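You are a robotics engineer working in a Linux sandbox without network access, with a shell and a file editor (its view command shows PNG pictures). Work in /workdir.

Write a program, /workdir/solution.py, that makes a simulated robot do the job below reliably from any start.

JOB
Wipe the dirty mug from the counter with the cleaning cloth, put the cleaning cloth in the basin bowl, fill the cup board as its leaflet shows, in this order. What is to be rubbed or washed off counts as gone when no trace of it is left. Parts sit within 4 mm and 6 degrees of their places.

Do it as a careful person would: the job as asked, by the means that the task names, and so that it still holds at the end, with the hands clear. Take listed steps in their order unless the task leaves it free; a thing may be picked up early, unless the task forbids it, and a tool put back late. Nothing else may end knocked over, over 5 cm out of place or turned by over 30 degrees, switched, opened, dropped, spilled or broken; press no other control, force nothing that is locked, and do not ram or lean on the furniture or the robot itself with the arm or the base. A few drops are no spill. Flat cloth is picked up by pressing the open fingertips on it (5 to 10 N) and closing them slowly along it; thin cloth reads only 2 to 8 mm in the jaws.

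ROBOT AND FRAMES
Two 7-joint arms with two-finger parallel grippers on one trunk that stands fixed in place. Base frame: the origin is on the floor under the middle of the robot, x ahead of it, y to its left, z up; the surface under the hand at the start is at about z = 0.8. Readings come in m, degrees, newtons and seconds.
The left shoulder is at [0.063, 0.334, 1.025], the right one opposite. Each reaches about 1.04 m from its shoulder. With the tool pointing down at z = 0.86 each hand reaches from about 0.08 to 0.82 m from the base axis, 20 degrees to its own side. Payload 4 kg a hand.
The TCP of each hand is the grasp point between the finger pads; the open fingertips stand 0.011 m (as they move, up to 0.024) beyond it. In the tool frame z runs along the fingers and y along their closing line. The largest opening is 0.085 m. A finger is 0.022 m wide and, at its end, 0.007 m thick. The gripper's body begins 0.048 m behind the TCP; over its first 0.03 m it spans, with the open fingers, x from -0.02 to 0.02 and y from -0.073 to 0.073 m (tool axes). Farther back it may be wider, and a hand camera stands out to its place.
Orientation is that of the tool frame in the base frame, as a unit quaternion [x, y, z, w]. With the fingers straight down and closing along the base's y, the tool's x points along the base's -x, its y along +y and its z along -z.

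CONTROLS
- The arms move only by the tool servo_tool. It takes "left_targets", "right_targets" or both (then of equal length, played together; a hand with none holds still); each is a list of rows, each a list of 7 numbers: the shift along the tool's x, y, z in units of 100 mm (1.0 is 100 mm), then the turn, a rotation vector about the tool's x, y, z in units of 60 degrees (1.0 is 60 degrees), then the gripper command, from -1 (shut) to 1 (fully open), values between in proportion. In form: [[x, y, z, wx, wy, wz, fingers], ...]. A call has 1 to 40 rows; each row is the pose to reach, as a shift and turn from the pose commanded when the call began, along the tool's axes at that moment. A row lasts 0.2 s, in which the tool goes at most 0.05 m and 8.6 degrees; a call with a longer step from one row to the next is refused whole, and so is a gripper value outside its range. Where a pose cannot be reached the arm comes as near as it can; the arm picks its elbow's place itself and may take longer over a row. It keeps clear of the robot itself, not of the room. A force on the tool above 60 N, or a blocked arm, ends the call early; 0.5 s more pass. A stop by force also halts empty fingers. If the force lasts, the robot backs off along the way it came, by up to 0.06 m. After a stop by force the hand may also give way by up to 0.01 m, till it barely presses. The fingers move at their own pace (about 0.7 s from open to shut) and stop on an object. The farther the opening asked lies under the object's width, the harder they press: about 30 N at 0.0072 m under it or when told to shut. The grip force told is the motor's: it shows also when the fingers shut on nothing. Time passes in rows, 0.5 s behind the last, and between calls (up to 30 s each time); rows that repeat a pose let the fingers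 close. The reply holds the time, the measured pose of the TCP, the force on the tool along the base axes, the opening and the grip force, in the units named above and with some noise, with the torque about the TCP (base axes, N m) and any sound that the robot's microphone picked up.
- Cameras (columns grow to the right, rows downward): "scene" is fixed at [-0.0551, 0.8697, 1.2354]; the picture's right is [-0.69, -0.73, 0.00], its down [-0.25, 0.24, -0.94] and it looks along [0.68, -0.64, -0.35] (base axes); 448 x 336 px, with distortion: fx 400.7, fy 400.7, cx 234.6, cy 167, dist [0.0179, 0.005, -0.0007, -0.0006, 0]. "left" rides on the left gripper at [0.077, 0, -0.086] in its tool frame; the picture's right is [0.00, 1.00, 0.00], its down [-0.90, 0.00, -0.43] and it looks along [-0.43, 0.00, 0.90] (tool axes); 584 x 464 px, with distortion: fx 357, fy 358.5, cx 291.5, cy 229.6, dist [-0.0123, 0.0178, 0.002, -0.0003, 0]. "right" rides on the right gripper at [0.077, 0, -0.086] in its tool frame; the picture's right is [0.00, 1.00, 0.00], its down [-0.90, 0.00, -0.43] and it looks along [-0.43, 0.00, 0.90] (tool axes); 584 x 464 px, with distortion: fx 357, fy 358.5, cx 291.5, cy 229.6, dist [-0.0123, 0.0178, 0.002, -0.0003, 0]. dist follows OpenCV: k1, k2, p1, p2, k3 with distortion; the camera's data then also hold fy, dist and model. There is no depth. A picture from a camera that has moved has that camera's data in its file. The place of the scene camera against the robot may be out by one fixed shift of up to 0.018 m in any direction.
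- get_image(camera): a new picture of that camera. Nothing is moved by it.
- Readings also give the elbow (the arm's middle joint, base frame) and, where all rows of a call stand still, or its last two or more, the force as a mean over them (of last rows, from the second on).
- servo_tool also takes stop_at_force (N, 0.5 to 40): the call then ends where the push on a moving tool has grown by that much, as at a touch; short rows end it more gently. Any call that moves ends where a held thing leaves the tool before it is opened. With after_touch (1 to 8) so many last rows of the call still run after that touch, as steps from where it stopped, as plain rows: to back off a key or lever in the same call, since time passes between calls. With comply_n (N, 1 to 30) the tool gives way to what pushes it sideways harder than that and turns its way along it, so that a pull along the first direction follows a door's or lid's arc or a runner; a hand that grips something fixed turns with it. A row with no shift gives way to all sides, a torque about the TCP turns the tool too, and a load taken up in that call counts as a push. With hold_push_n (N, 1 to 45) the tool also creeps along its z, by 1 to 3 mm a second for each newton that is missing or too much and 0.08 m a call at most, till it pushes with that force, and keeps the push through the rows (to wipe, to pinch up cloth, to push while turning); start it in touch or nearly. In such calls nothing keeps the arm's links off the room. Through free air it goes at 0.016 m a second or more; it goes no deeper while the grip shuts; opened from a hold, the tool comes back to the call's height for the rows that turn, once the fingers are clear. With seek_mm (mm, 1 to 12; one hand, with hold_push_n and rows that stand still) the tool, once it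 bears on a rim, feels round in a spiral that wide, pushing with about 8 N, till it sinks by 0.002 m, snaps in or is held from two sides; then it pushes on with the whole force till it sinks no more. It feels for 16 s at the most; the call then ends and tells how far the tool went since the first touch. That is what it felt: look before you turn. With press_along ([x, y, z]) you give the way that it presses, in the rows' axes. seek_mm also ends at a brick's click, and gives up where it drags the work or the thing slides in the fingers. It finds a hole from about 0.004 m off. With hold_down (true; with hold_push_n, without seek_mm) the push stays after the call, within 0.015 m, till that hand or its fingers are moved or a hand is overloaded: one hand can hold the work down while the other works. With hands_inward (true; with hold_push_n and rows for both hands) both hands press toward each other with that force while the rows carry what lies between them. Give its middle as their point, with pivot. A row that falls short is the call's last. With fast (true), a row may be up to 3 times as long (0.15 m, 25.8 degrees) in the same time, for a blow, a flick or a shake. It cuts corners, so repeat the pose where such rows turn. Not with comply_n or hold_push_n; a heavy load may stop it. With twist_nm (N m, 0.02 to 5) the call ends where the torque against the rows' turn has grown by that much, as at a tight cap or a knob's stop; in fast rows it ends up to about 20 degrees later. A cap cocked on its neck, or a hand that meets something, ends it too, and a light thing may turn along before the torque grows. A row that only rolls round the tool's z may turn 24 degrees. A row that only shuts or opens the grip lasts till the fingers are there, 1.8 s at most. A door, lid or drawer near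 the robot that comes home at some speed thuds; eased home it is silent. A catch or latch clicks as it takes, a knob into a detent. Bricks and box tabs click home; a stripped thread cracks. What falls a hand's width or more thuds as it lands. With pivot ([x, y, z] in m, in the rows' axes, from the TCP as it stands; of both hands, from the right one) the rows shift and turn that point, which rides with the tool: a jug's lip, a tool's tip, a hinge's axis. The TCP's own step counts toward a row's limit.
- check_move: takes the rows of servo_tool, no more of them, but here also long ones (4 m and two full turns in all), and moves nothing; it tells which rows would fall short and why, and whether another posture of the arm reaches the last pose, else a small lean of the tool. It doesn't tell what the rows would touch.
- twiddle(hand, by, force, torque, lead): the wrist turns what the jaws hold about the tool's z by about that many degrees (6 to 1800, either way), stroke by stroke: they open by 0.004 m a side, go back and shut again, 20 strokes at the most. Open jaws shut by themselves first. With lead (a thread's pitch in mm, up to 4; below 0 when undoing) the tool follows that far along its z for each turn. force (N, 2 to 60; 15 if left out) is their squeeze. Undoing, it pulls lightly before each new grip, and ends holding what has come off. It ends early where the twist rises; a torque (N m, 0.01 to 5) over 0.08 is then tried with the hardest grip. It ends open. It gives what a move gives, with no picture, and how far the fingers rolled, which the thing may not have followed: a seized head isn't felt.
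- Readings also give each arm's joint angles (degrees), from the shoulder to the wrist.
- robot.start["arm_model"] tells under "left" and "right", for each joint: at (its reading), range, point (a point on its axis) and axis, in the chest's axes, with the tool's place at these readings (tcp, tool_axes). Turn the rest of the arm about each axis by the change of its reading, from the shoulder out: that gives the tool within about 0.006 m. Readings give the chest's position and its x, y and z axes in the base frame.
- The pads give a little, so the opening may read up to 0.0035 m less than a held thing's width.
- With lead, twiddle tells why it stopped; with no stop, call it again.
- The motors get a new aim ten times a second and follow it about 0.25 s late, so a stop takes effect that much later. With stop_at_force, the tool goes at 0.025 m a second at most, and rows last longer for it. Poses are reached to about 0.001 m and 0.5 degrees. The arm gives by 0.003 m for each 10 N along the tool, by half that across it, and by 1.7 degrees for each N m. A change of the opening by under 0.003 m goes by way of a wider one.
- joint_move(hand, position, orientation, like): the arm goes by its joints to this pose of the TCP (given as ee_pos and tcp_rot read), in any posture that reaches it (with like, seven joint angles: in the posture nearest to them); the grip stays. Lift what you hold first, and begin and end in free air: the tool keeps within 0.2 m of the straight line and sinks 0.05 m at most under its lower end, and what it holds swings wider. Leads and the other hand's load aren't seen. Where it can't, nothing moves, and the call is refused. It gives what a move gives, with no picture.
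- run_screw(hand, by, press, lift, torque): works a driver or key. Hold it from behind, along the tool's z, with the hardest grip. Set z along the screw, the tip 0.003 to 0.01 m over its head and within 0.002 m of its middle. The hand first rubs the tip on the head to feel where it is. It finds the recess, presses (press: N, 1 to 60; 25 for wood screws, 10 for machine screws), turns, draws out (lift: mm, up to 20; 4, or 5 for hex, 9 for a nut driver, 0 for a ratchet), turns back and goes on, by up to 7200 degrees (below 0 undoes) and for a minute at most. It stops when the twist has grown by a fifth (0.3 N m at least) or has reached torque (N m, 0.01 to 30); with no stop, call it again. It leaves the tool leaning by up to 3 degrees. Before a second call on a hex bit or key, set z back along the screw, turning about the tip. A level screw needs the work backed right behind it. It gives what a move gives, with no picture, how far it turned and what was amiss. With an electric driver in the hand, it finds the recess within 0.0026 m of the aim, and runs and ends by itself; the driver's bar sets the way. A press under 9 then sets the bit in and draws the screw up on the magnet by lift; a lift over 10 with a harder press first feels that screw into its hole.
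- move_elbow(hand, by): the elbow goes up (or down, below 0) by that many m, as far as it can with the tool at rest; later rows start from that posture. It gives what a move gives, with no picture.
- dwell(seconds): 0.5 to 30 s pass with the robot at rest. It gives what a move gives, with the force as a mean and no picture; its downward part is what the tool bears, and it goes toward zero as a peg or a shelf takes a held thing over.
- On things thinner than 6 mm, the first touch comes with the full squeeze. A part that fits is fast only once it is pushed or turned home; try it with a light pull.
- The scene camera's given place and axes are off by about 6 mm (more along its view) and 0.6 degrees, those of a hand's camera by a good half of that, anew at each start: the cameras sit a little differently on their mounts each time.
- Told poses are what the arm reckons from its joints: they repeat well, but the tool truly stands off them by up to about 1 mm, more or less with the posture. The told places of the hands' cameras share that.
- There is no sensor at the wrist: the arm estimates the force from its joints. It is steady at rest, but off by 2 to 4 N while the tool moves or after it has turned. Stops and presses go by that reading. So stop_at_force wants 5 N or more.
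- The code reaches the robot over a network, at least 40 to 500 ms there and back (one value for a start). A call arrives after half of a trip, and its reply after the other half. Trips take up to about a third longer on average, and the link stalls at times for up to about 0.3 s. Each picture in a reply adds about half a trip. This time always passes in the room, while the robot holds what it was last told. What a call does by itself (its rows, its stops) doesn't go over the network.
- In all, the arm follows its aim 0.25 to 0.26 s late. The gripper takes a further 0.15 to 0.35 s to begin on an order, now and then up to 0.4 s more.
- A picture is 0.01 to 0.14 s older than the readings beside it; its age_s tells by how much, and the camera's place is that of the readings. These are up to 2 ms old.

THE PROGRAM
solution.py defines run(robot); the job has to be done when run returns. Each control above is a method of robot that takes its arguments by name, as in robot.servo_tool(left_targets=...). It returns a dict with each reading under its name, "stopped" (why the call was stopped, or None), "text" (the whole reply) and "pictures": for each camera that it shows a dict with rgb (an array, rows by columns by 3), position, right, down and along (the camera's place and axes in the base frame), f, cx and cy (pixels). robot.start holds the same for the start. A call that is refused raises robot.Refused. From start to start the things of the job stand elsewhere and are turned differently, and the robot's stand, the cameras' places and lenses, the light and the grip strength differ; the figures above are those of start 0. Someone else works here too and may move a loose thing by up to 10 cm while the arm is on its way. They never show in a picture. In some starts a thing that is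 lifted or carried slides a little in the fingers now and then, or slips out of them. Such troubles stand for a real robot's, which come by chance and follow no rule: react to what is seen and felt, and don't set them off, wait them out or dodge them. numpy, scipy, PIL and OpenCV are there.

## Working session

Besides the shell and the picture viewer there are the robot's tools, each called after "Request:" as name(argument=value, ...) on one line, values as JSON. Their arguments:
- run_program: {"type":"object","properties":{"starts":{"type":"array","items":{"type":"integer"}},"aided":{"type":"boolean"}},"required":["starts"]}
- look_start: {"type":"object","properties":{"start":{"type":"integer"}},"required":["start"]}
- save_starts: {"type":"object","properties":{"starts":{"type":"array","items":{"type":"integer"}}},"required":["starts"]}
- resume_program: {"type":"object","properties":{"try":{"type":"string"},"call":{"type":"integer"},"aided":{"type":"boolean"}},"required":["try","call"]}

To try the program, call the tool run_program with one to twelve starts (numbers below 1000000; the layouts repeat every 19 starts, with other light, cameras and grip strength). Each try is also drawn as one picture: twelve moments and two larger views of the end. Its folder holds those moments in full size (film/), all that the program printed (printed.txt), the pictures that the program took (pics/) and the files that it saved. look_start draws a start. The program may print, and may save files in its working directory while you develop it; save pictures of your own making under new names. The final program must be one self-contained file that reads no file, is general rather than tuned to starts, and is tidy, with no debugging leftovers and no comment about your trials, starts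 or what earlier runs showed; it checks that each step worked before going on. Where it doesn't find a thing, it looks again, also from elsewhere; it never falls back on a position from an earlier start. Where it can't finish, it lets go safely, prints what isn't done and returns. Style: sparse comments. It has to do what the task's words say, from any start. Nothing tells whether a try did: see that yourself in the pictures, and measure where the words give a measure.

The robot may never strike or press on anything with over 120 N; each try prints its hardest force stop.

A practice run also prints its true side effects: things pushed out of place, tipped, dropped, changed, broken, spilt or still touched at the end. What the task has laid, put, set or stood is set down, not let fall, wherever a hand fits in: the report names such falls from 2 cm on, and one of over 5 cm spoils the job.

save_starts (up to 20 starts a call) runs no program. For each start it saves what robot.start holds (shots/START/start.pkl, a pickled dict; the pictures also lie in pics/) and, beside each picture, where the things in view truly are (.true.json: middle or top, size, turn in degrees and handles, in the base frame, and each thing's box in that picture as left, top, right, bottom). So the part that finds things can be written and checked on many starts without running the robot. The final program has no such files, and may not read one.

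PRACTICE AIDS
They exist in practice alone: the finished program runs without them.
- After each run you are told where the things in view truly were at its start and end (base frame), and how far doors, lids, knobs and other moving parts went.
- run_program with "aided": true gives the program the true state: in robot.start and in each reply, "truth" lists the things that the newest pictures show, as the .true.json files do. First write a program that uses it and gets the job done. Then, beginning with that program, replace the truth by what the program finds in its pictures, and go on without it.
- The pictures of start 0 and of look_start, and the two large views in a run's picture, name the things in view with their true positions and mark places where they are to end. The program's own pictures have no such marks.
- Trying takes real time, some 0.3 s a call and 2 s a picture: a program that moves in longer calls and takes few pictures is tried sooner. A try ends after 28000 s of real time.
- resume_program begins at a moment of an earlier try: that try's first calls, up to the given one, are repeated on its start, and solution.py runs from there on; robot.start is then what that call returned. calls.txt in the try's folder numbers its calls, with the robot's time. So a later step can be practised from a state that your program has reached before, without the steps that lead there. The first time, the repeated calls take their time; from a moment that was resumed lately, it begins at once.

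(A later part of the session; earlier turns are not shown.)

View /tmp/m0.png

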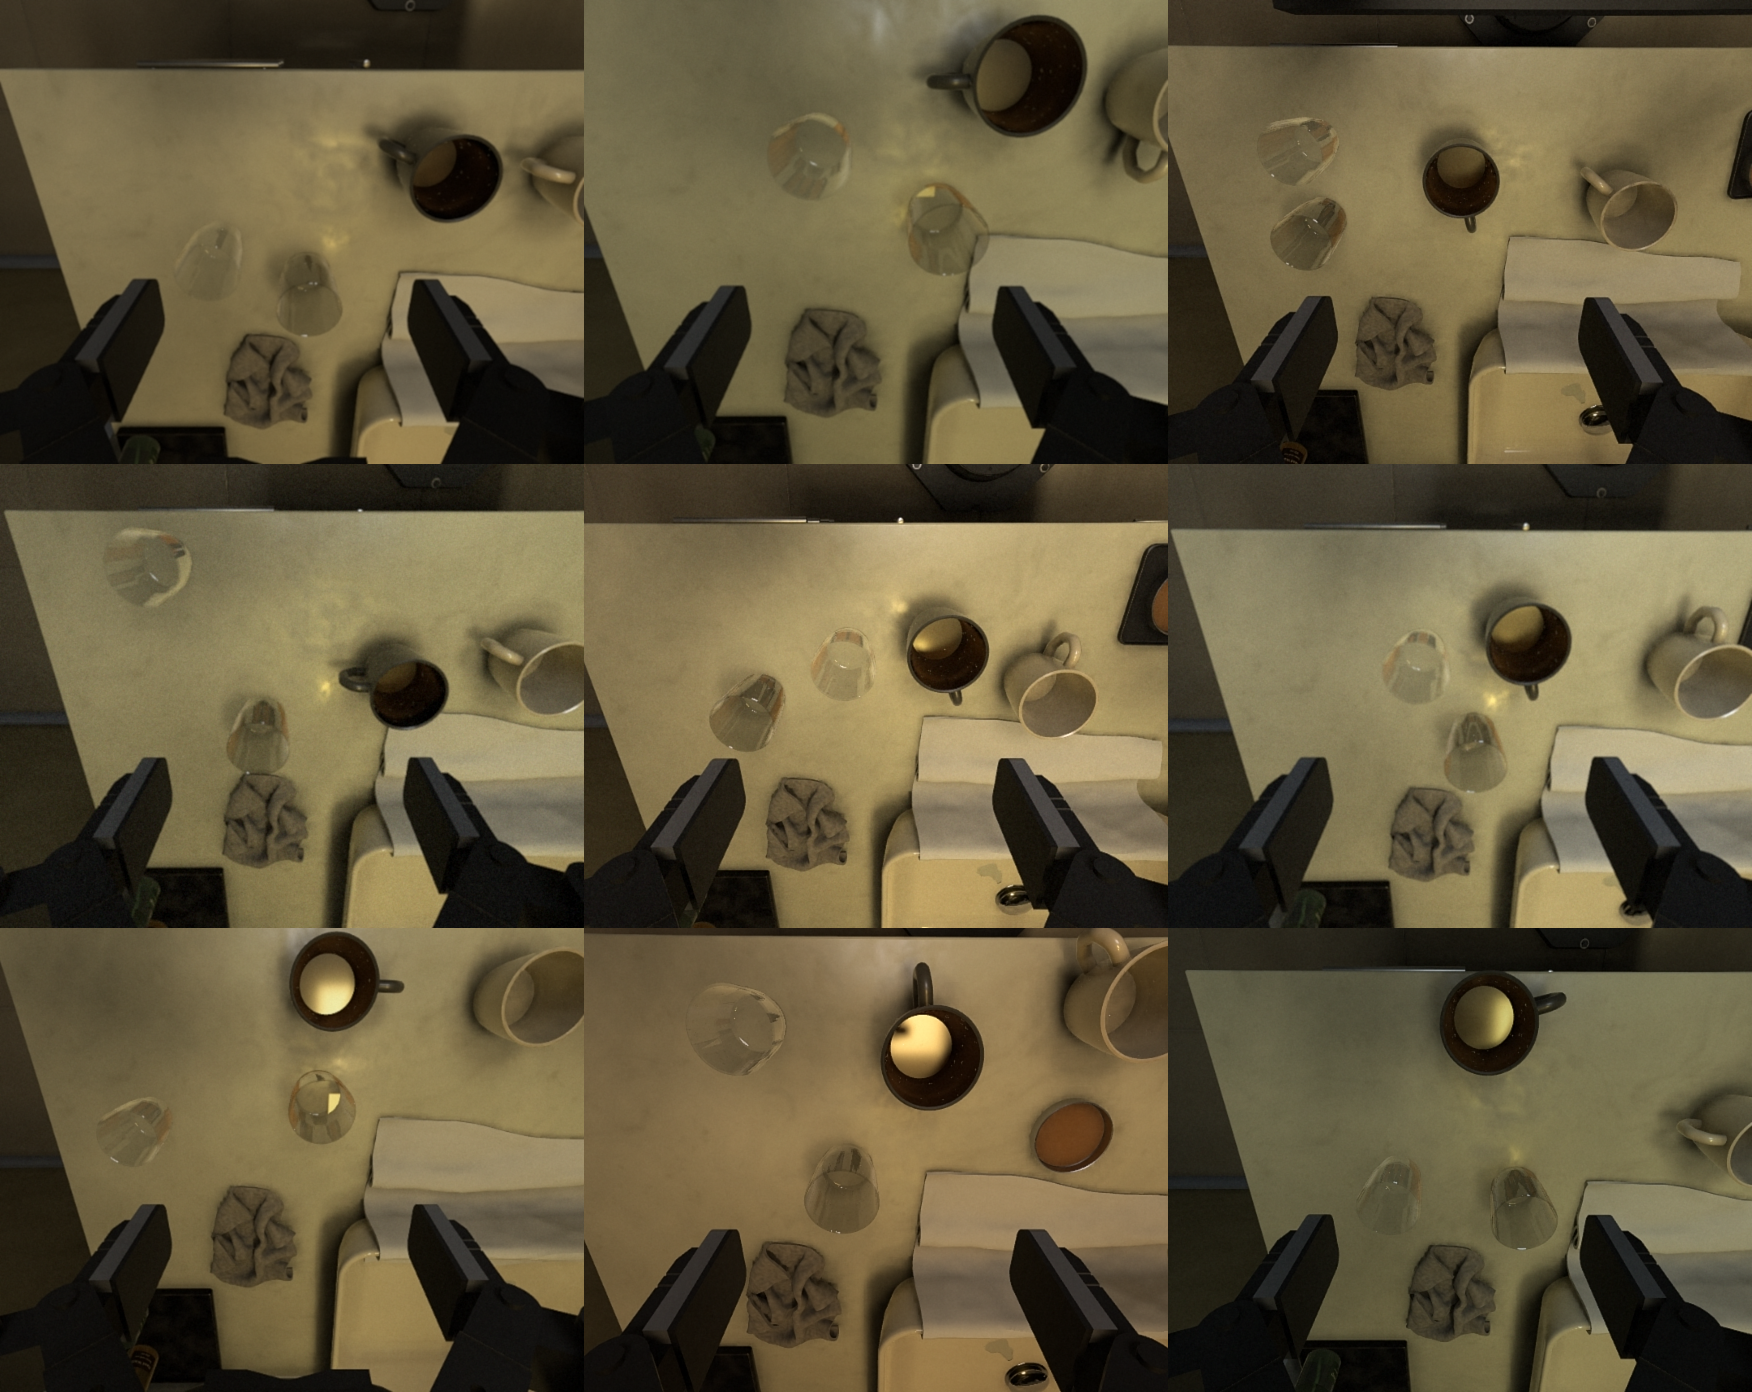

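```bash
mkdir -p /workdir/dev; cd /workdir; cat > dev/base.py <<'E'
import numpy as np, cv2
from scipy.spatial.transform import Rotation as Rot

DOWN = np.diag([-1.0, 1.0, -1.0])
def rz(a): return Rot.from_euler('z', a, degrees=True).as_matrix()
def ry(a): return Rot.from_euler('y', a, degrees=True).as_matrix()
def rx(a): return Rot.from_euler('x', a, degrees=True).as_matrix()
def V(*a): return np.array(a, float)
np.set_printoptions(precision=4, suppress=True, linewidth=200)

class Bot:
    def __init__(s, robot):
        s.r = robot; s.last = robot.start
        s.cmd = {h: s.pose(h) for h in ('left', 'right')}
        s.g = {h: (s.last[h+'_finger_gap'] if s.last[h+'_grip_force'] < 3 else 0.0) for h in ('left', 'right')}
    def pose(s, h):
        return np.array(s.last[h+'_ee_pos'], float), Rot.from_quat(s.last[h+'_tcp_rot']).as_matrix()
    def force(s, h): return np.array(s.last[h+'_wrist_force'])
    def gap(s, h): return s.last[h+'_finger_gap']
    def rows(s, h, path):
        p0, R0 = s.cmd[h]
        return [[*(R0.T@(p-p0)*10), *(Rot.from_matrix(R0.T@R).as_rotvec(degrees=True)/60), float(np.clip(g/0.0425-1, -1, 1))] for p, R, g in path]
    def line(s, h, ways, step=0.04, turn=8):
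        p0, R0 = s.cmd[h]; g0 = s.g[h]; out = []
        for p, R, g in ways:
            p = p0 if p is None else np.array(p, float); R = R0 if R is None else R; g = g0 if g is None else g
            w = Rot.from_matrix(R0.T@R).as_rotvec()
            n = max(1, int(np.ceil(max(np.linalg.norm(p-p0)/step, np.degrees(np.linalg.norm(w))/turn))))
            out += [(p0+(p-p0)*k/n, R0@Rot.from_rotvec(w*k/n).as_matrix(), g) for k in range(1, n+1)]
            p0, R0, g0 = p, R, g
        return out
    def play(s, h, path, **kw):
        while path:
            n = 0
            while n < min(40, len(path)) and Rot.from_matrix(s.cmd[h][1].T@path[n][1]).magnitude() < 2.9: n += 1
            part, path = path[:n], path[n:]
            s.last = s.r.servo_tool(**{h+'_targets': s.rows(h, part)}, **kw)
            s.g[h] = part[-1][2]
            p, R = s.pose(h)
            off = np.linalg.norm(p-part[-1][0])
            s.cmd[h] = (p, R) if s.last['stopped'] or off > 0.01 or 'hold_push_n' in kw or 'comply_n' in kw else part[-1][:2]
            s.say(h, 'off %.4f' % off)
            if s.last['stopped']: break
        return s.last
    def say(s, h, tag=''):
        l = s.last
        print('t%.1f' % l['t'], h[0], l[h+'_ee_pos'], 'F', l[h+'_wrist_force'], 'T', l[h+'_ft_torque'], 'gap', l[h+'_finger_gap'], l[h+'_grip_force'], 'q', l[h+'_joint angles'], l['stopped'] or '', tag, [x for x in l['text'].split('\n') if not x.startswith(('t:', 'left_', 'right_', 'chest'))] or '')
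    def go(s, h, p=None, R=None, g=None, step=0.04, turn=8, hold=0, **kw):
        path = s.line(h, [(p, R, g)], step, turn)
        return s.play(h, path+path[-1:]*hold, **kw)
    def shot(s, cam):
        r = s.r.get_image(camera=cam)
        s.truth = r.get('truth')
        return r['pictures'][cam]
    def view(s, h, target, dist, yaw=0, pitch=0):
        R = rz(yaw)@ry(-(pitch-25.5))@DOWN
        along = R@V(-0.43, 0, 0.903)
        p = np.array(target)-along*dist-R@V(0.077, 0, -0.086)
        s.go(h, p, R, hold=1)
        return s.shot(h)
E
cat dev/base.py > solution.py; cat >> solution.py <<'E'

def run(robot):
    b = Bot(robot)
    print(robot.start.get('truth'))
    b.view('left', (0.613, 0.404, 0.82), 0.42, 0, 5)
    print(b.last['text']); print(b.last.keys(), b.last['pictures'].keys()); print(b.truth)
    b.view('left', (0.85, 0.5, 0.92), 0.40, 0, 55)
    print(b.truth)
    b.view('left', (0.85, 0.42, 0.90), 0.22, 0, 55)
    b.view('left', (0.85, 0.58, 0.90), 0.22, 0, 55)
    b.view('left', (0.88, 0.45, 0.99), 0.22, 0, 55)
    b.view('left', (0.387, 0.23, 0.82), 0.2, 0, 20)
    b.view('right', (0.442, -0.16, 0.85), 0.22, 0, 0)
    print(b.truth)
    b.view('right', (0.442, -0.16, 0.85), 0.22, 0, 30)
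    b.view('right', (0.442, -0.16, 0.85), 0.25, 0, 65)
    b.view('right', (0.405, -0.314, 0.85), 0.22, 0, 60)
    b.view('right', (0.405, -0.314, 0.85), 0.22, 0, 10)
    b.view('right', (0.735, -0.382, 0.82), 0.3, 0, 20)
E
```

```text
(no output)
```

Request:
run_program(starts=[0], aided=true)

```text
start 0: the program ran to its end; ended at 32 s after 24 calls; force stops 0; side effects: none; picture: runs/003_start0/film.png
truly, at the start (base frame, m): cleaning cloth middle [0.735, -0.382, 0.815], its own corners [[0.678, -0.374, 0.822], [0.762, -0.396, 0.834], [0.795, -0.313, 0.804], [0.715, -0.307, 0.813]], 41% lying open; mug middle [0.442, -0.179, 0.844], turned -88.0 degrees; basin bowl top [0.845, 0.0, 0.828], turned -90.0 degrees; cup board middle [0.613, 0.404, 0.81], turned -90.0 degrees; steel coaster middle [0.386, 0.116, 0.812], turned -1.0 degrees; mug middle [0.403, -0.045, 0.844], turned 177.0 degrees; steel coaster middle [0.387, 0.23, 0.812], turned -1.0 degrees; steel coaster middle [0.389, 0.344, 0.812], turned -1.0 degrees; clear glass middle [0.405, -0.314, 0.843], turned 171.0 degrees; steel coaster middle [0.391, 0.458, 0.812], turned -1.0 degrees; smoked glass middle [0.529, -0.342, 0.844], turned 130.0 degrees; long tray middle [0.388, 0.287, 0.804], turned -91.0 degrees; towel middle [0.647, -0.014, 0.841], its own corners [[0.559, 0.173, 0.809], [0.519, -0.188, 0.809], [0.756, -0.195, 0.834], [0.756, 0.169, 0.832]], 45% lying open
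truly, at the end (base frame, m): cleaning cloth middle [0.735, -0.382, 0.815], its own corners [[0.678, -0.374, 0.822], [0.762, -0.396, 0.834], [0.795, -0.313, 0.804], [0.715, -0.307, 0.813]], 41% lying open; mug middle [0.442, -0.179, 0.844], turned -88.0 degrees; cup board middle [0.613, 0.404, 0.81], turned -90.0 degrees; steel coaster middle [0.386, 0.116, 0.812], turned -1.0 degrees; mug middle [0.403, -0.045, 0.844], turned 177.0 degrees; steel coaster middle [0.387, 0.23, 0.812], turned -1.0 degrees; steel coaster middle [0.389, 0.344, 0.812], turned -1.0 degrees; clear glass middle [0.405, -0.314, 0.843], turned 171.0 degrees; steel coaster middle [0.391, 0.458, 0.812], turned -1.0 degrees; smoked glass middle [0.529, -0.342, 0.844], turned 130.0 degrees; long tray middle [0.388, 0.287, 0.804], turned -91.0 degrees; dish soap pump middle [0.889, -0.608, 0.968], slid to -0.0 (shut 0.0, open 0.014); dish soap bottle middle [0.891, -0.612, 0.874], turned -152.0 degrees; top left vanity drawer middle [0.5, 0.46, 0.678], slid to 0.0 (shut 0.0, open 0.465); towel middle [0.647, -0.014, 0.841], its own corners [[0.559, 0.173, 0.809], [0.519, -0.188, 0.809], [0.756, -0.195, 0.834], [0.756, 0.169, 0.832]], 45% lying open; tray middle [0.971, -0.555, 0.808], turned -90.0 degrees
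truly, parts that move: top left vanity drawer slides from 0 (shut) to 465 (open) mm: 0 at the start, 0 to 0 on the way, 0 at the end; second left vanity drawer slides from 0 (shut) to 465 (open) mm: 0 at the start, 0 to 0 on the way, 0 at the end; top right vanity drawer slides from 0 (shut) to 465 (open) mm: 0 at the start, 0 to 0 on the way, 0 at the end; second right vanity drawer slides from 0 (shut) to 465 (open) mm: 0 at the start, 0 to 0 on the way, 0 at the end; dish soap pump slides from 0 (shut) to 14 (open) mm: -0 at the start, -0 to -0 on the way, -0 at the end
0.47, 0.125, 0.008], 'yaw': -91.0, 'tilt': 0, 'foot_top_z': [0.8, 0.808]}, {'name': 'towel', 'centre': [0.647, -0.014, 0.841], 'corners': [[0.756, 0.169, 0.832], [0.559, 0.173, 0.809], [0.519, -0.188, 0.809], [0.756, -0.195, 0.834]], 'top_z': 0.927, 'own_corners': [[0.559, 0.173, 0.809], [0.519, -0.188, 0.809], [0.756, -0.195, 0.834], [0.756, 0.169, 0.832]], 'lies_open': 0.45}, {'name': 'top left vanity drawer', 'centre': [0.5, 0.46, 0.678], 'handles': [[0.257, 0.46, 0.692]], 'moves': 'slides', 'axis': [-1.0, 0.0, 0.0], 'now': 0.0, 'shut_open': [0.0, 0.465]}, {'name': 'top right vanity drawer', 'centre': [0.5, -0.454, 0.678], 'handles': [[0.257, -0.454, 0.692]], 'moves': 'slides', 'axis': [-1.0, 0.0, 0.0], 'now': 0.0, 'shut_open': [0.0, 0.465]}, {'name': 'second left vanity drawer', 'centre': [0.5, 0.46, 0.547], 'handles': [[0.257, 0.46, 0.561]], 'moves': 'slides', 'axis': [-1.0, 0.0, 0.0], 'now': 0.0, 'shut_open': [0.0, 0.465]}]
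t18.1 r [0.4157, -0.16, 0.9606] F [-1.6, 1.7, -1.3] T [-0.42, -0.44, 0.01] gap 0.0852 0.1 q [151.5, -33.7, 100.0, 108.7, 40.4, 67.0, 114.2]  off 0.0003 ["right joints allow a turn about the tool's z of: [310.0, -90.0]"]
t20.3 r [0.3349, -0.1594, 0.9393] F [-1.3, 0.3, 0.0] T [-0.15, -0.22, 0.05] gap 0.0852 0.1 q [117.6, 1.2, 57.7, 144.8, 67.4, 33.4, 62.0]  off 0.0054 ['right hand out of reach, approached as far as the arm can: row 5 (row 5: joint 4 at its end (1 is at the shoulder); short by 0.006 m and 2.0 degrees)', "right joints allow a turn about the tool's z of: [230.0, -110.0]"]
t26.0 r [0.3346, -0.1919, 0.9392] F [-1.1, 0.1, 0.4] T [-0.2, -0.1, 0.14] gap 0.0852 0.1 q [-32.0, -6.6, -78.6, 145.3, 63.0, 22.2, 75.3]  off 0.1225 ['right hand out of reach, approached as far as the arm can: row 1 (row 1: joint 4 at its end (1 is at the shoulder); short by 0.007 m and 0.0 degrees)', "right joints allow a turn about the tool's z of: [360.0, -100.0]"]
t29.2 r [0.4183, -0.3137, 0.9628] F [-0.2, -0.4, -0.2] T [-0.04, -0.07, 0.21] gap 0.0852 0.1 q [-16.1, 25.9, -26.2, 94.5, 8.8, 78.0, 167.8]  off 0.0006 ["right joints allow a turn about the tool's z of: [360.0, -60.0]"]
t32.2 r [0.6941, -0.3802, 1.0065] F [-2.6, 0.6, 0.9] T [-0.35, -0.72, -0.01] gap 0.0852 0.1 q [-9.9, 65.4, -71.0, 14.4, 65.4, 115.3, 175.3]  off 0.0075 ['right hand out of reach, approached as far as the arm can: row 8 (row 8: joint 6, 7 at its end (1 is at the shoulder); short by 0.008 m and 0.0 degrees)', "right joints allow a turn about the tool's z of: [350.0, 0.0]"]
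```

```bash
cd /workdir/runs/003_start0; ls . pics; cut -c1-420 printed.txt; cat calls.txt | head -5; cat > /workdir/dev/mont.py <<'E'
import sys
from PIL import Image, ImageDraw
def mont(files,out,cols=3,scale=1.0,gain=1.0):
    ims=[Image.open(f).convert('RGB') for f in files]
    w=int(max(i.width for i in ims)*scale);h=int(max(i.height for i in ims)*scale)
    W=Image.new('RGB',(w*min(cols,len(ims)),h*((len(ims)+cols-1)//cols)))
    for k,(i,f) in enumerate(zip(ims,files)):
        i=i.resize((int(i.width*scale),int(i.height*scale)),Image.LANCZOS).point(lambda v:min(255,int(255*(v/255)**(1/gain))))
        ImageDraw.Draw(i).text((3,3),f.split('/')[-1],fill=(0,255,255))
        W.paste(i,((k%cols)*w,(k//cols)*h))
    W.save(out)
if __name__=='__main__':
    mont(sys.argv[5:],sys.argv[1],int(sys.argv[2]),float(sys.argv[3]),float(sys.argv[4]))
E
python3 /workdir/dev/mont.py /tmp/m0.png 3 1 1.3 pics/*left.png;python3 /workdir/dev/mont.py /tmp/m1.png 3 1 1.3 pics/*right.png
```

```text
.:
calls.txt
film
film.png
pics
printed.txt
solution.py

pics:
000_left.json
000_left.png
000_right.json
000_right.png
000_scene.json
000_scene.png
002_left.json
002_left.png
004_left.json
004_left.png
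007_left.json
007_left.png
009_left.json
009_left.png
011_left.json
011_left.png
014_left.json
014_left.png
016_right.json
016_right.png
018_right.json
018_right.png
021_right.json
021_right.png
024_right.json
024_right.png
026_right.json
026_right.png
029_right.json
029_right.png
[{'name': 'cleaning cloth', 'centre': [0.735, -0.382, 0.815], 'corners': [[0.808, -0.314, 0.817], [0.649, -0.338, 0.804], [0.633, -0.407, 0.813], [0.808, -0.451, 0.805]], 'top_z': 0.843, 'own_corners': [[0.678, -0.374, 0.822], [0.762, -0.396, 0.834], [0.795, -0.313, 0.804], [0.715, -0.307, 0.813]], 'lies_open': 0.41}, {'name': 'mug', 'centre': [0.442, -0.179, 0.844], 'size': [0.128, 0.09, 0.087], 'yaw': -88.0, 'tilt'
t2.3 l [0.544, 0.3055, 1.1334] F [-0.2, 0.1, -1.1] T [-0.15, 0.06, 0.0] gap 0.0852 0.2 q [0.0, 37.2, -6.3, 39.4, 2.5, 117.3, 175.6]  off 0.1236 ['left hand out of reach, approached as far as the arm can: row 8 (row 8: joint 6, 7 at its end (1 is at the shoulder); short by 0.01 m and 1.0 degrees)', "left joints allow a turn about the tool's z of: [0.0, -360.0]"]
t: 2.3
left_ee_pos: [0.544, 0.3055, 1.1334]
left_tcp_rot: [0.001, 0.993, -0.002, -0.121]
left_wrist_force: [-0.2, 0.1, -1.1]
left_ft_torque: [-0.15, 0.06, 0.0]
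left_finger_gap: 0.0852
left_grip_force: 0.2
left_joint angles: [0.0, 37.2, -6.3, 39.4, 2.5, 117.3, 175.6]
left_elbow: [0.314, 0.336, 1.3599]
left hand out of reach, approached as far as the arm can: row 8 (row 8: joint 6, 7 at its end (1 is at the shoulder); short by 0.01 m and 1.0 degrees)
right_ee_pos: [0.3694, -0.2749, 1.1708]
right_tcp_rot: [0.001, 1.0, 0.001, 0.001]
right_wrist_force: [-0.7, -0.4, 0.7]
right_ft_torque: [0.05, -0.26, -0.04]
right_finger_gap: 0.0852
right_grip_force: 0.0
right_joint angles: [116.1, -25.8, 69.9, 85.1, 24.8, 102.9, 137.7]
right_elbow: [0.1471, -0.485, 1.4061]
left joints allow a turn about the tool's z of: [0.0, -360.0]
chest position: [-0.0001, -0.0001, 1.0249]
chest axes: [[1.0, 0.0001, 0.0], [-0.0001, 1.0, 0.0], [0.0, 0.0, 1.0]]
dict_keys(['stopped', 'text', 't', 'left_ee_pos', 'left_tcp_rot', 'left_wrist_force', 'left_ft_torque', 'left_finger_gap', 'left_grip_force', 'left_joint angles', 'left_elbow', 'left hand out of reach, approached as far as the arm can', 'right_ee_pos', 'right_tcp_rot', 'right_wrist_force', 'right_ft_torque', 'right_finger_gap', 'right_grip_force', 'right_joint angles', 'right_elbow', "left joints allow a turn about t
[{'name': 'cleaning cloth', 'centre': [0.735, -0.382, 0.815], 'corners': [[0.808, -0.314, 0.817], [0.649, -0.338, 0.804], [0.633, -0.407, 0.813], [0.808, -0.451, 0.805]], 'top_z': 0.843, 'own_corners': [[0.678, -0.374, 0.822], [0.762, -0.396, 0.834], [0.795, -0.313, 0.804], [0.715, -0.307, 0.813]], 'lies_open': 0.41}, {'name': 'mug', 'centre': [0.442, -0.179, 0.844], 'size': [0.128, 0.09, 0.087], 'yaw': -88.0, 'tilt'
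t4.5 l [0.6311, 0.5005, 1.1139] F [0.7, -1.6, -0.1] T [0.26, 0.05, 0.1] gap 0.0852 0.0 q [-59.4, 32.8, -66.9, 76.0, 32.2, 60.4, 175.6]  off 0.0014 ["left joints allow a turn about the tool's z of: [20.0, -360.0]"]
[{'name': 'cleaning cloth', 'centre': [0.735, -0.382, 0.815], 'corners': [[0.808, -0.314, 0.817], [0.649, -0.338, 0.804], [0.633, -0.407, 0.813], [0.808, -0.451, 0.805]], 'top_z': 0.843, 'own_corners': [[0.678, -0.374, 0.822], [0.762, -0.396, 0.834], [0.795, -0.313, 0.804], [0.715, -0.307, 0.813]], 'lies_open': 0.41}, {'name': 'mug', 'centre': [0.442, -0.179, 0.844], 'size': [0.128, 0.09, 0.087], 'yaw': -88.0, 'tilt'
t6.6 l [0.7783, 0.4205, 0.9895] F [0.6, -2.2, -0.5] T [0.26, 0.1, 0.14] gap 0.0852 0.2 q [-32.3, 50.4, -54.2, 64.7, 48.5, 54.2, 161.0]  off 0.0010 ["left joints allow a turn about the tool's z of: [20.0, -360.0]"]
t8.6 l [0.7784, 0.5812, 0.9911] F [-0.3, -1.0, 0.8] T [0.21, -0.02, 0.12] gap 0.0852 0.0 q [-45.5, 64.5, -78.5, 50.4, 65.5, 68.5, 175.6]  off 0.0022 ["left joints allow a turn about the tool's z of: [0.0, -360.0]"]
t10.5 l [0.8082, 0.4501, 1.0804] F [-0.4, -0.9, 0.4] T [0.17, 0.03, 0.0] gap 0.0852 0.0 q [-29.1, 57.8, -76.8, 39.3, 65.1, 77.9, 169.2]  off 0.0014 ["left joints allow a turn about the tool's z of: [0.0, -360.0]"]
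t14.0 l [0.3867, 0.2305, 0.9152] F [0.3, 0.8, 0.9] T [-0.13, 0.1, 0.04] gap 0.0852 0.0 q [-33.6, 44.5, -81.1, 110.5, 42.6, 72.1, 116.5]  off 0.0007 ["left joints allow a turn about the tool's z of: [90.0, -350.0]"]
t16.4 r [0.4748, -0.1593, 0.9587] F [0.1, 0.2, -0.2] T [-0.18, -0.19, -0.01] gap 0.0852 0.0 q [166.7, -56.8, 110.6, 69.6, 32.6, 102.0, 130.3]  off 0.0009 ["right joints allow a turn about the tool's z of: [320.0, -60.0]"]
[{'name': 'cleaning cloth', 'centre': [0.735, -0.382, 0.815], 'corners': [[0.808, -0.314, 0.817], [0.649, -0.338, 0.804], [0.633, -0.407, 0.813], [0.808, -0.451, 0.805]], 'top_z': 0.843, 'own_corners': [[0.678, -0.374, 0.822], [0.762, -0.396, 0.834], [0.795, -0.313, 0.804], [0.715, -0.307, 0.813]], 'lies_open': 0.41}, {'name': 'mug', 'centre': [0.442, -0.179, 0.844], 'size': [0.128, 0.09, 0.087], 'yaw': -88.0, 'tilt'
t18.1 r [0.4157, -0.16, 0.9606] F [-1.6, 1.7, -1.3] T [-0.42, -0.44, 0.01] gap 0.0852 0.1 q [151.5, -33.7, 100.0, 108.7, 40.4, 67.0, 114.2]  off 0.0003 ["right joints allow a turn about the tool's z of: [310.0, -90.0]"]
t20.3 r [0.3349, -0.1594, 0.9393] F [-1.3, 0.3, 0.0] T [-0.15, -0.22, 0.05] gap 0.0852 0.1 q [117.6, 1.2, 57.7, 144.8, 67.4, 33.4, 62.0]  off 0.0054 ['right hand out of reach, approached as far as the arm can: row 5 (row 5: joint 4 at its end (1 is at the shoulder); short by 0.006 m and 2.0 degrees)', "right joints allow a turn about the tool's z of: [230.0, -110.0]"]
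t26.0 r [0.3346, -0.1919, 0.9392] F [-1.1, 0.1, 0.4] T [-0.2, -0.1, 0.14] gap 0.0852 0.1 q [-32.0, -6.6, -78.6, 145.3, 63.0, 22.2, 75.3]  off 0.1225 ['right hand out of reach, approached as far as the arm can: row 1 (row 1: joint 4 at its end (1 is at the shoulder); short by 0.007 m and 0.0 degrees)', "right joints allow a turn about the tool's z of: [360.0, -100.0]"]
t29.2 r [0.4183, -0.3137, 0.9628] F [-0.2, -0.4, -0.2] T [-0.04, -0.07, 0.21] gap 0.0852 0.1 q [-16.1, 25.9, -26.2, 94.5, 8.8, 78.0, 167.8]  off 0.0006 ["right joints allow a turn about the tool's z of: [360.0, -60.0]"]
t32.2 r [0.6941, -0.3802, 1.0065] F [-2.6, 0.6, 0.9] T [-0.35, -0.72, -0.01] gap 0.0852 0.1 q [-9.9, 65.4, -71.0, 14.4, 65.4, 115.3, 175.3]  off 0.0075 ['right hand out of reach, approached as far as the arm can: row 8 (row 8: joint 6, 7 at its end (1 is at the shoulder); short by 0.008 m and 0.0 degrees)', "right joints allow a turn about the tool's z of: [350.0, 0.0]"]
1 2.3 s servo_tool
2 2.4 s get_image
3 4.5 s servo_tool
4 4.6 s get_image
5 6.6 s servo_tool
```

View /tmp/m0.png

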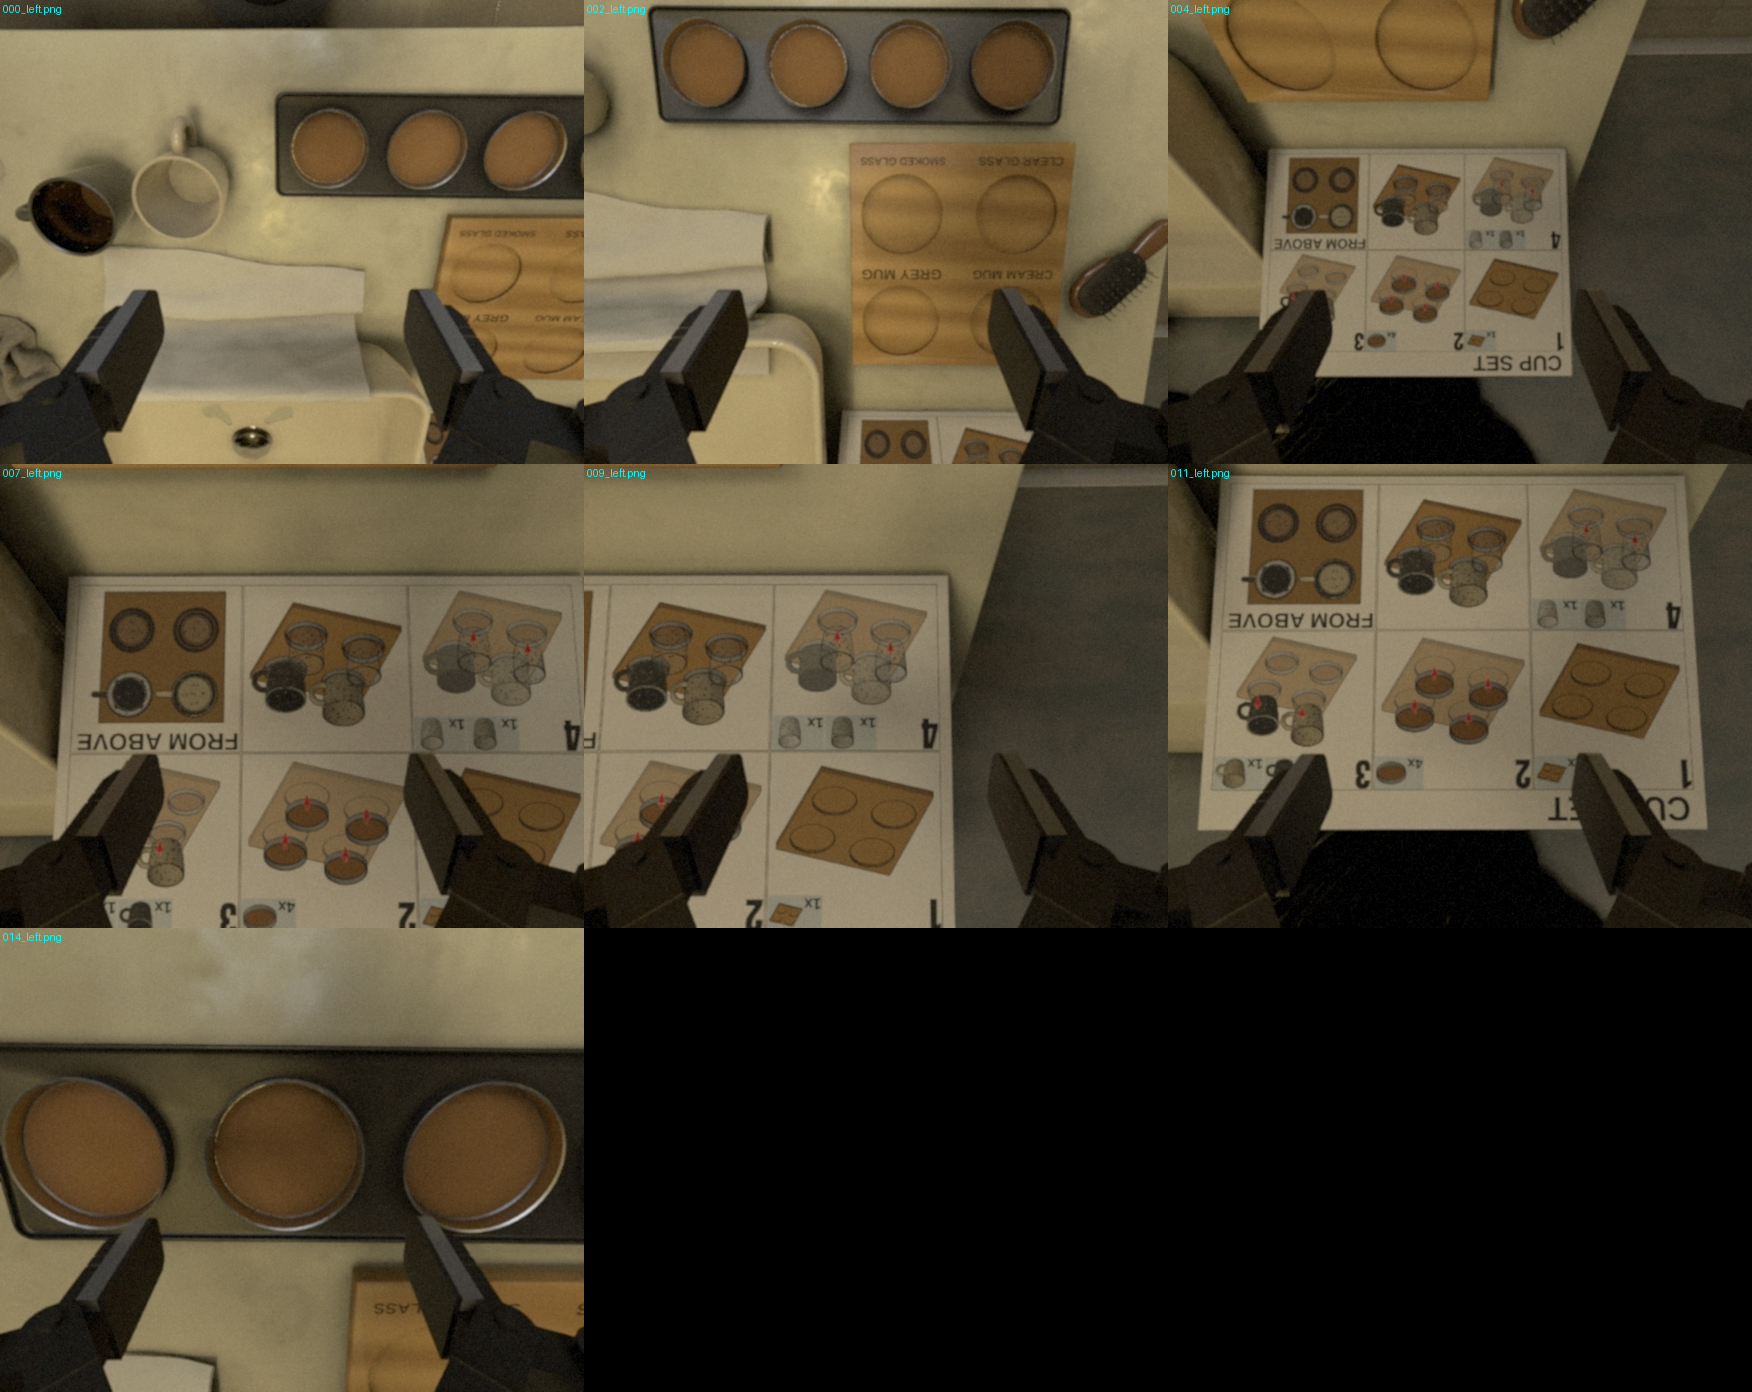

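View /tmp/m1.png

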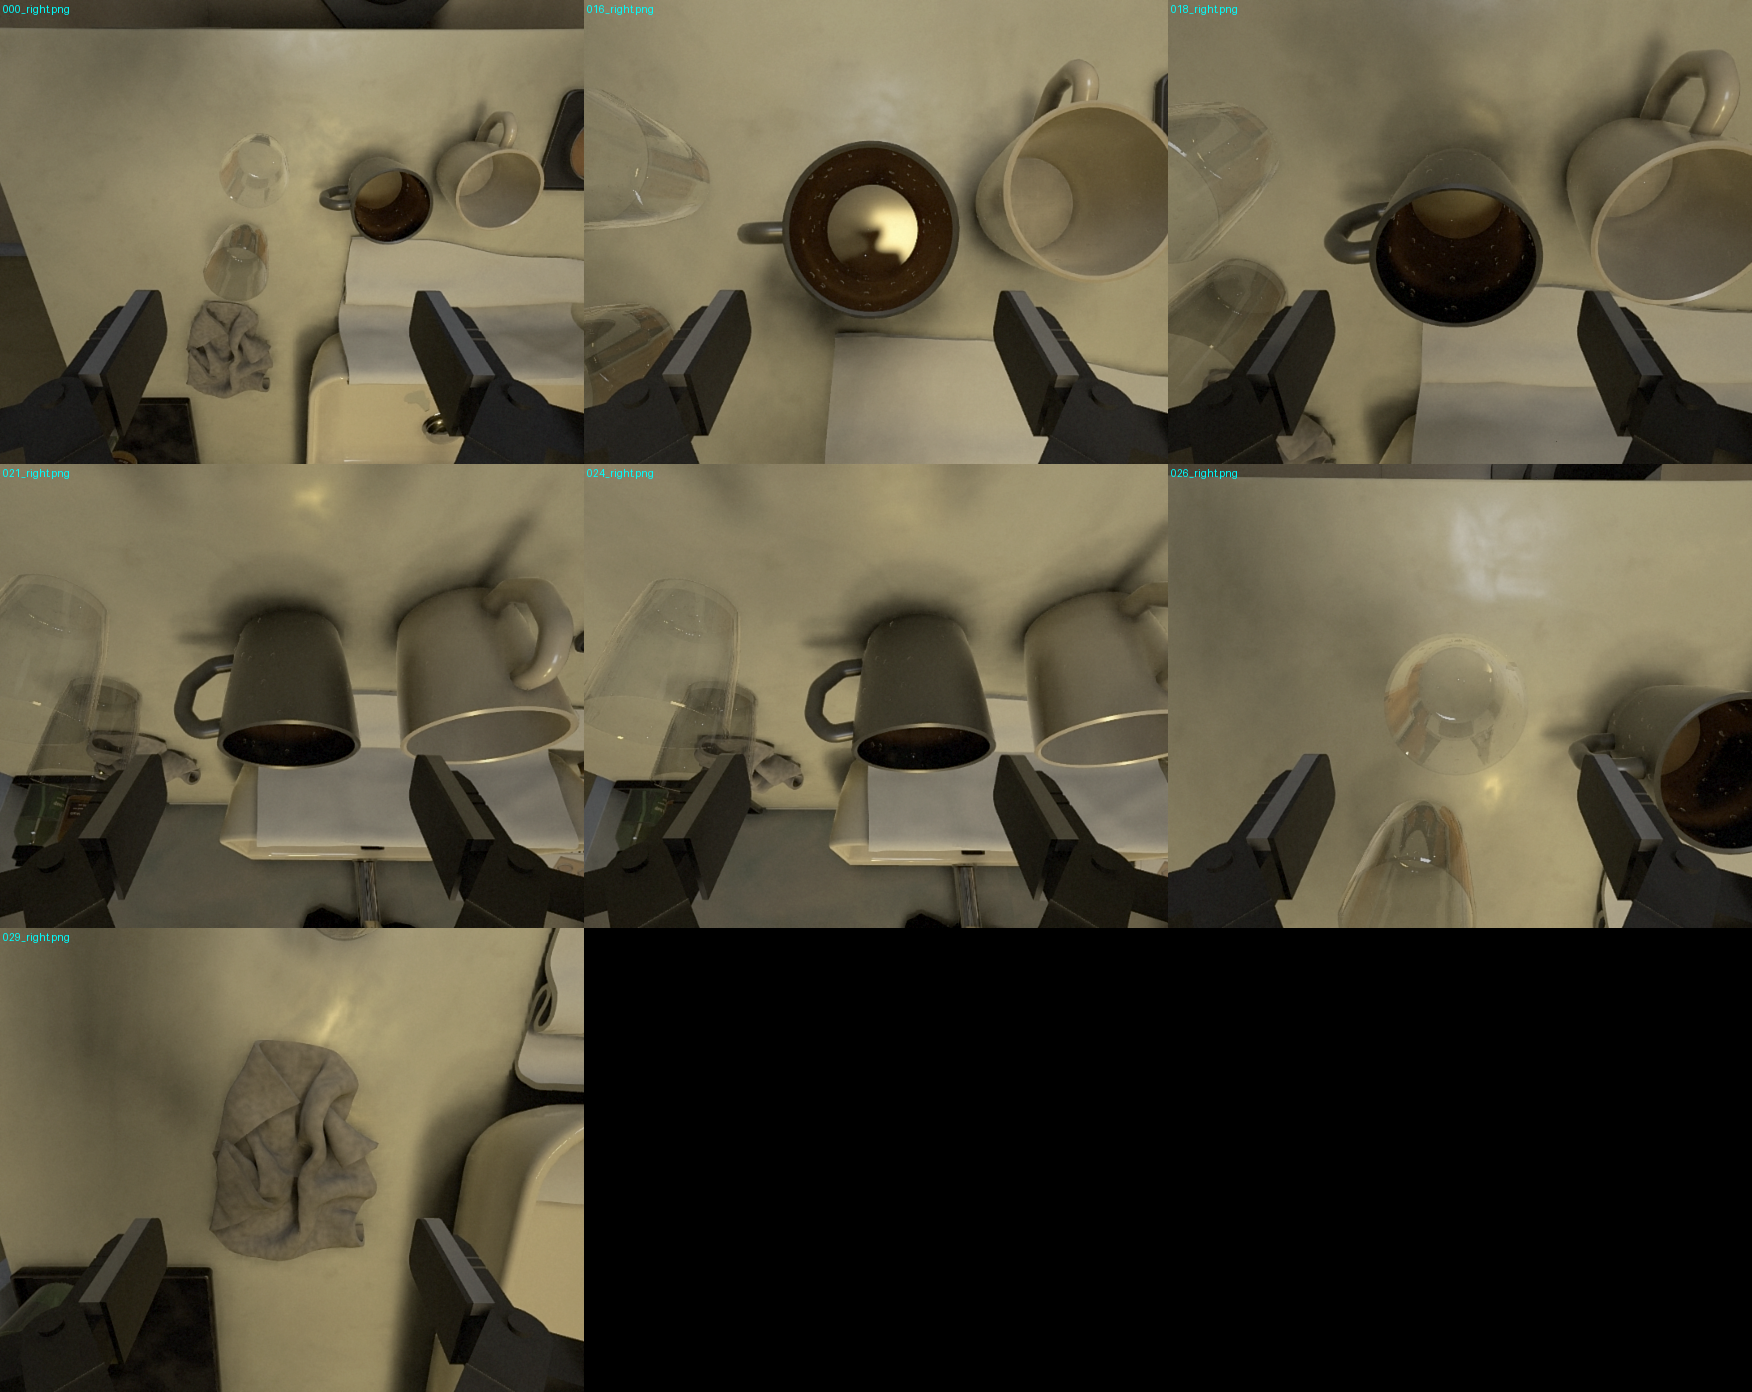

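```bash
cd /workdir/runs/003_start0/pics; python3 -c "
from PIL import Image
g=lambda i,k:i.point(lambda v:min(255,int(255*(v/255)**(1/k))))
W=Image.new('RGB',(1800,1200))
W.paste(g(Image.open('016_right.png').crop((188,130,388,330)).resize((600,600),Image.LANCZOS),2),(0,0))
W.paste(g(Image.open('018_right.png').crop((188,135,388,335)).resize((600,600),Image.LANCZOS),2),(600,0))
W.paste(g(Image.open('021_right.png').crop((168,120,368,320)).resize((600,600),Image.LANCZOS),2),(1200,0))
W.paste(g(Image.open('007_left.png').crop((70,110,420,285)).rotate(180).resize((1200,600),Image.LANCZOS),1.6),(0,600))
W.paste(g(Image.open('016_right.png').crop((384,90,584,290)).resize((600,600),Image.LANCZOS),1.3),(1200,600))
W.save('/tmp/m0.png')
"
```

```text
(no output)
```

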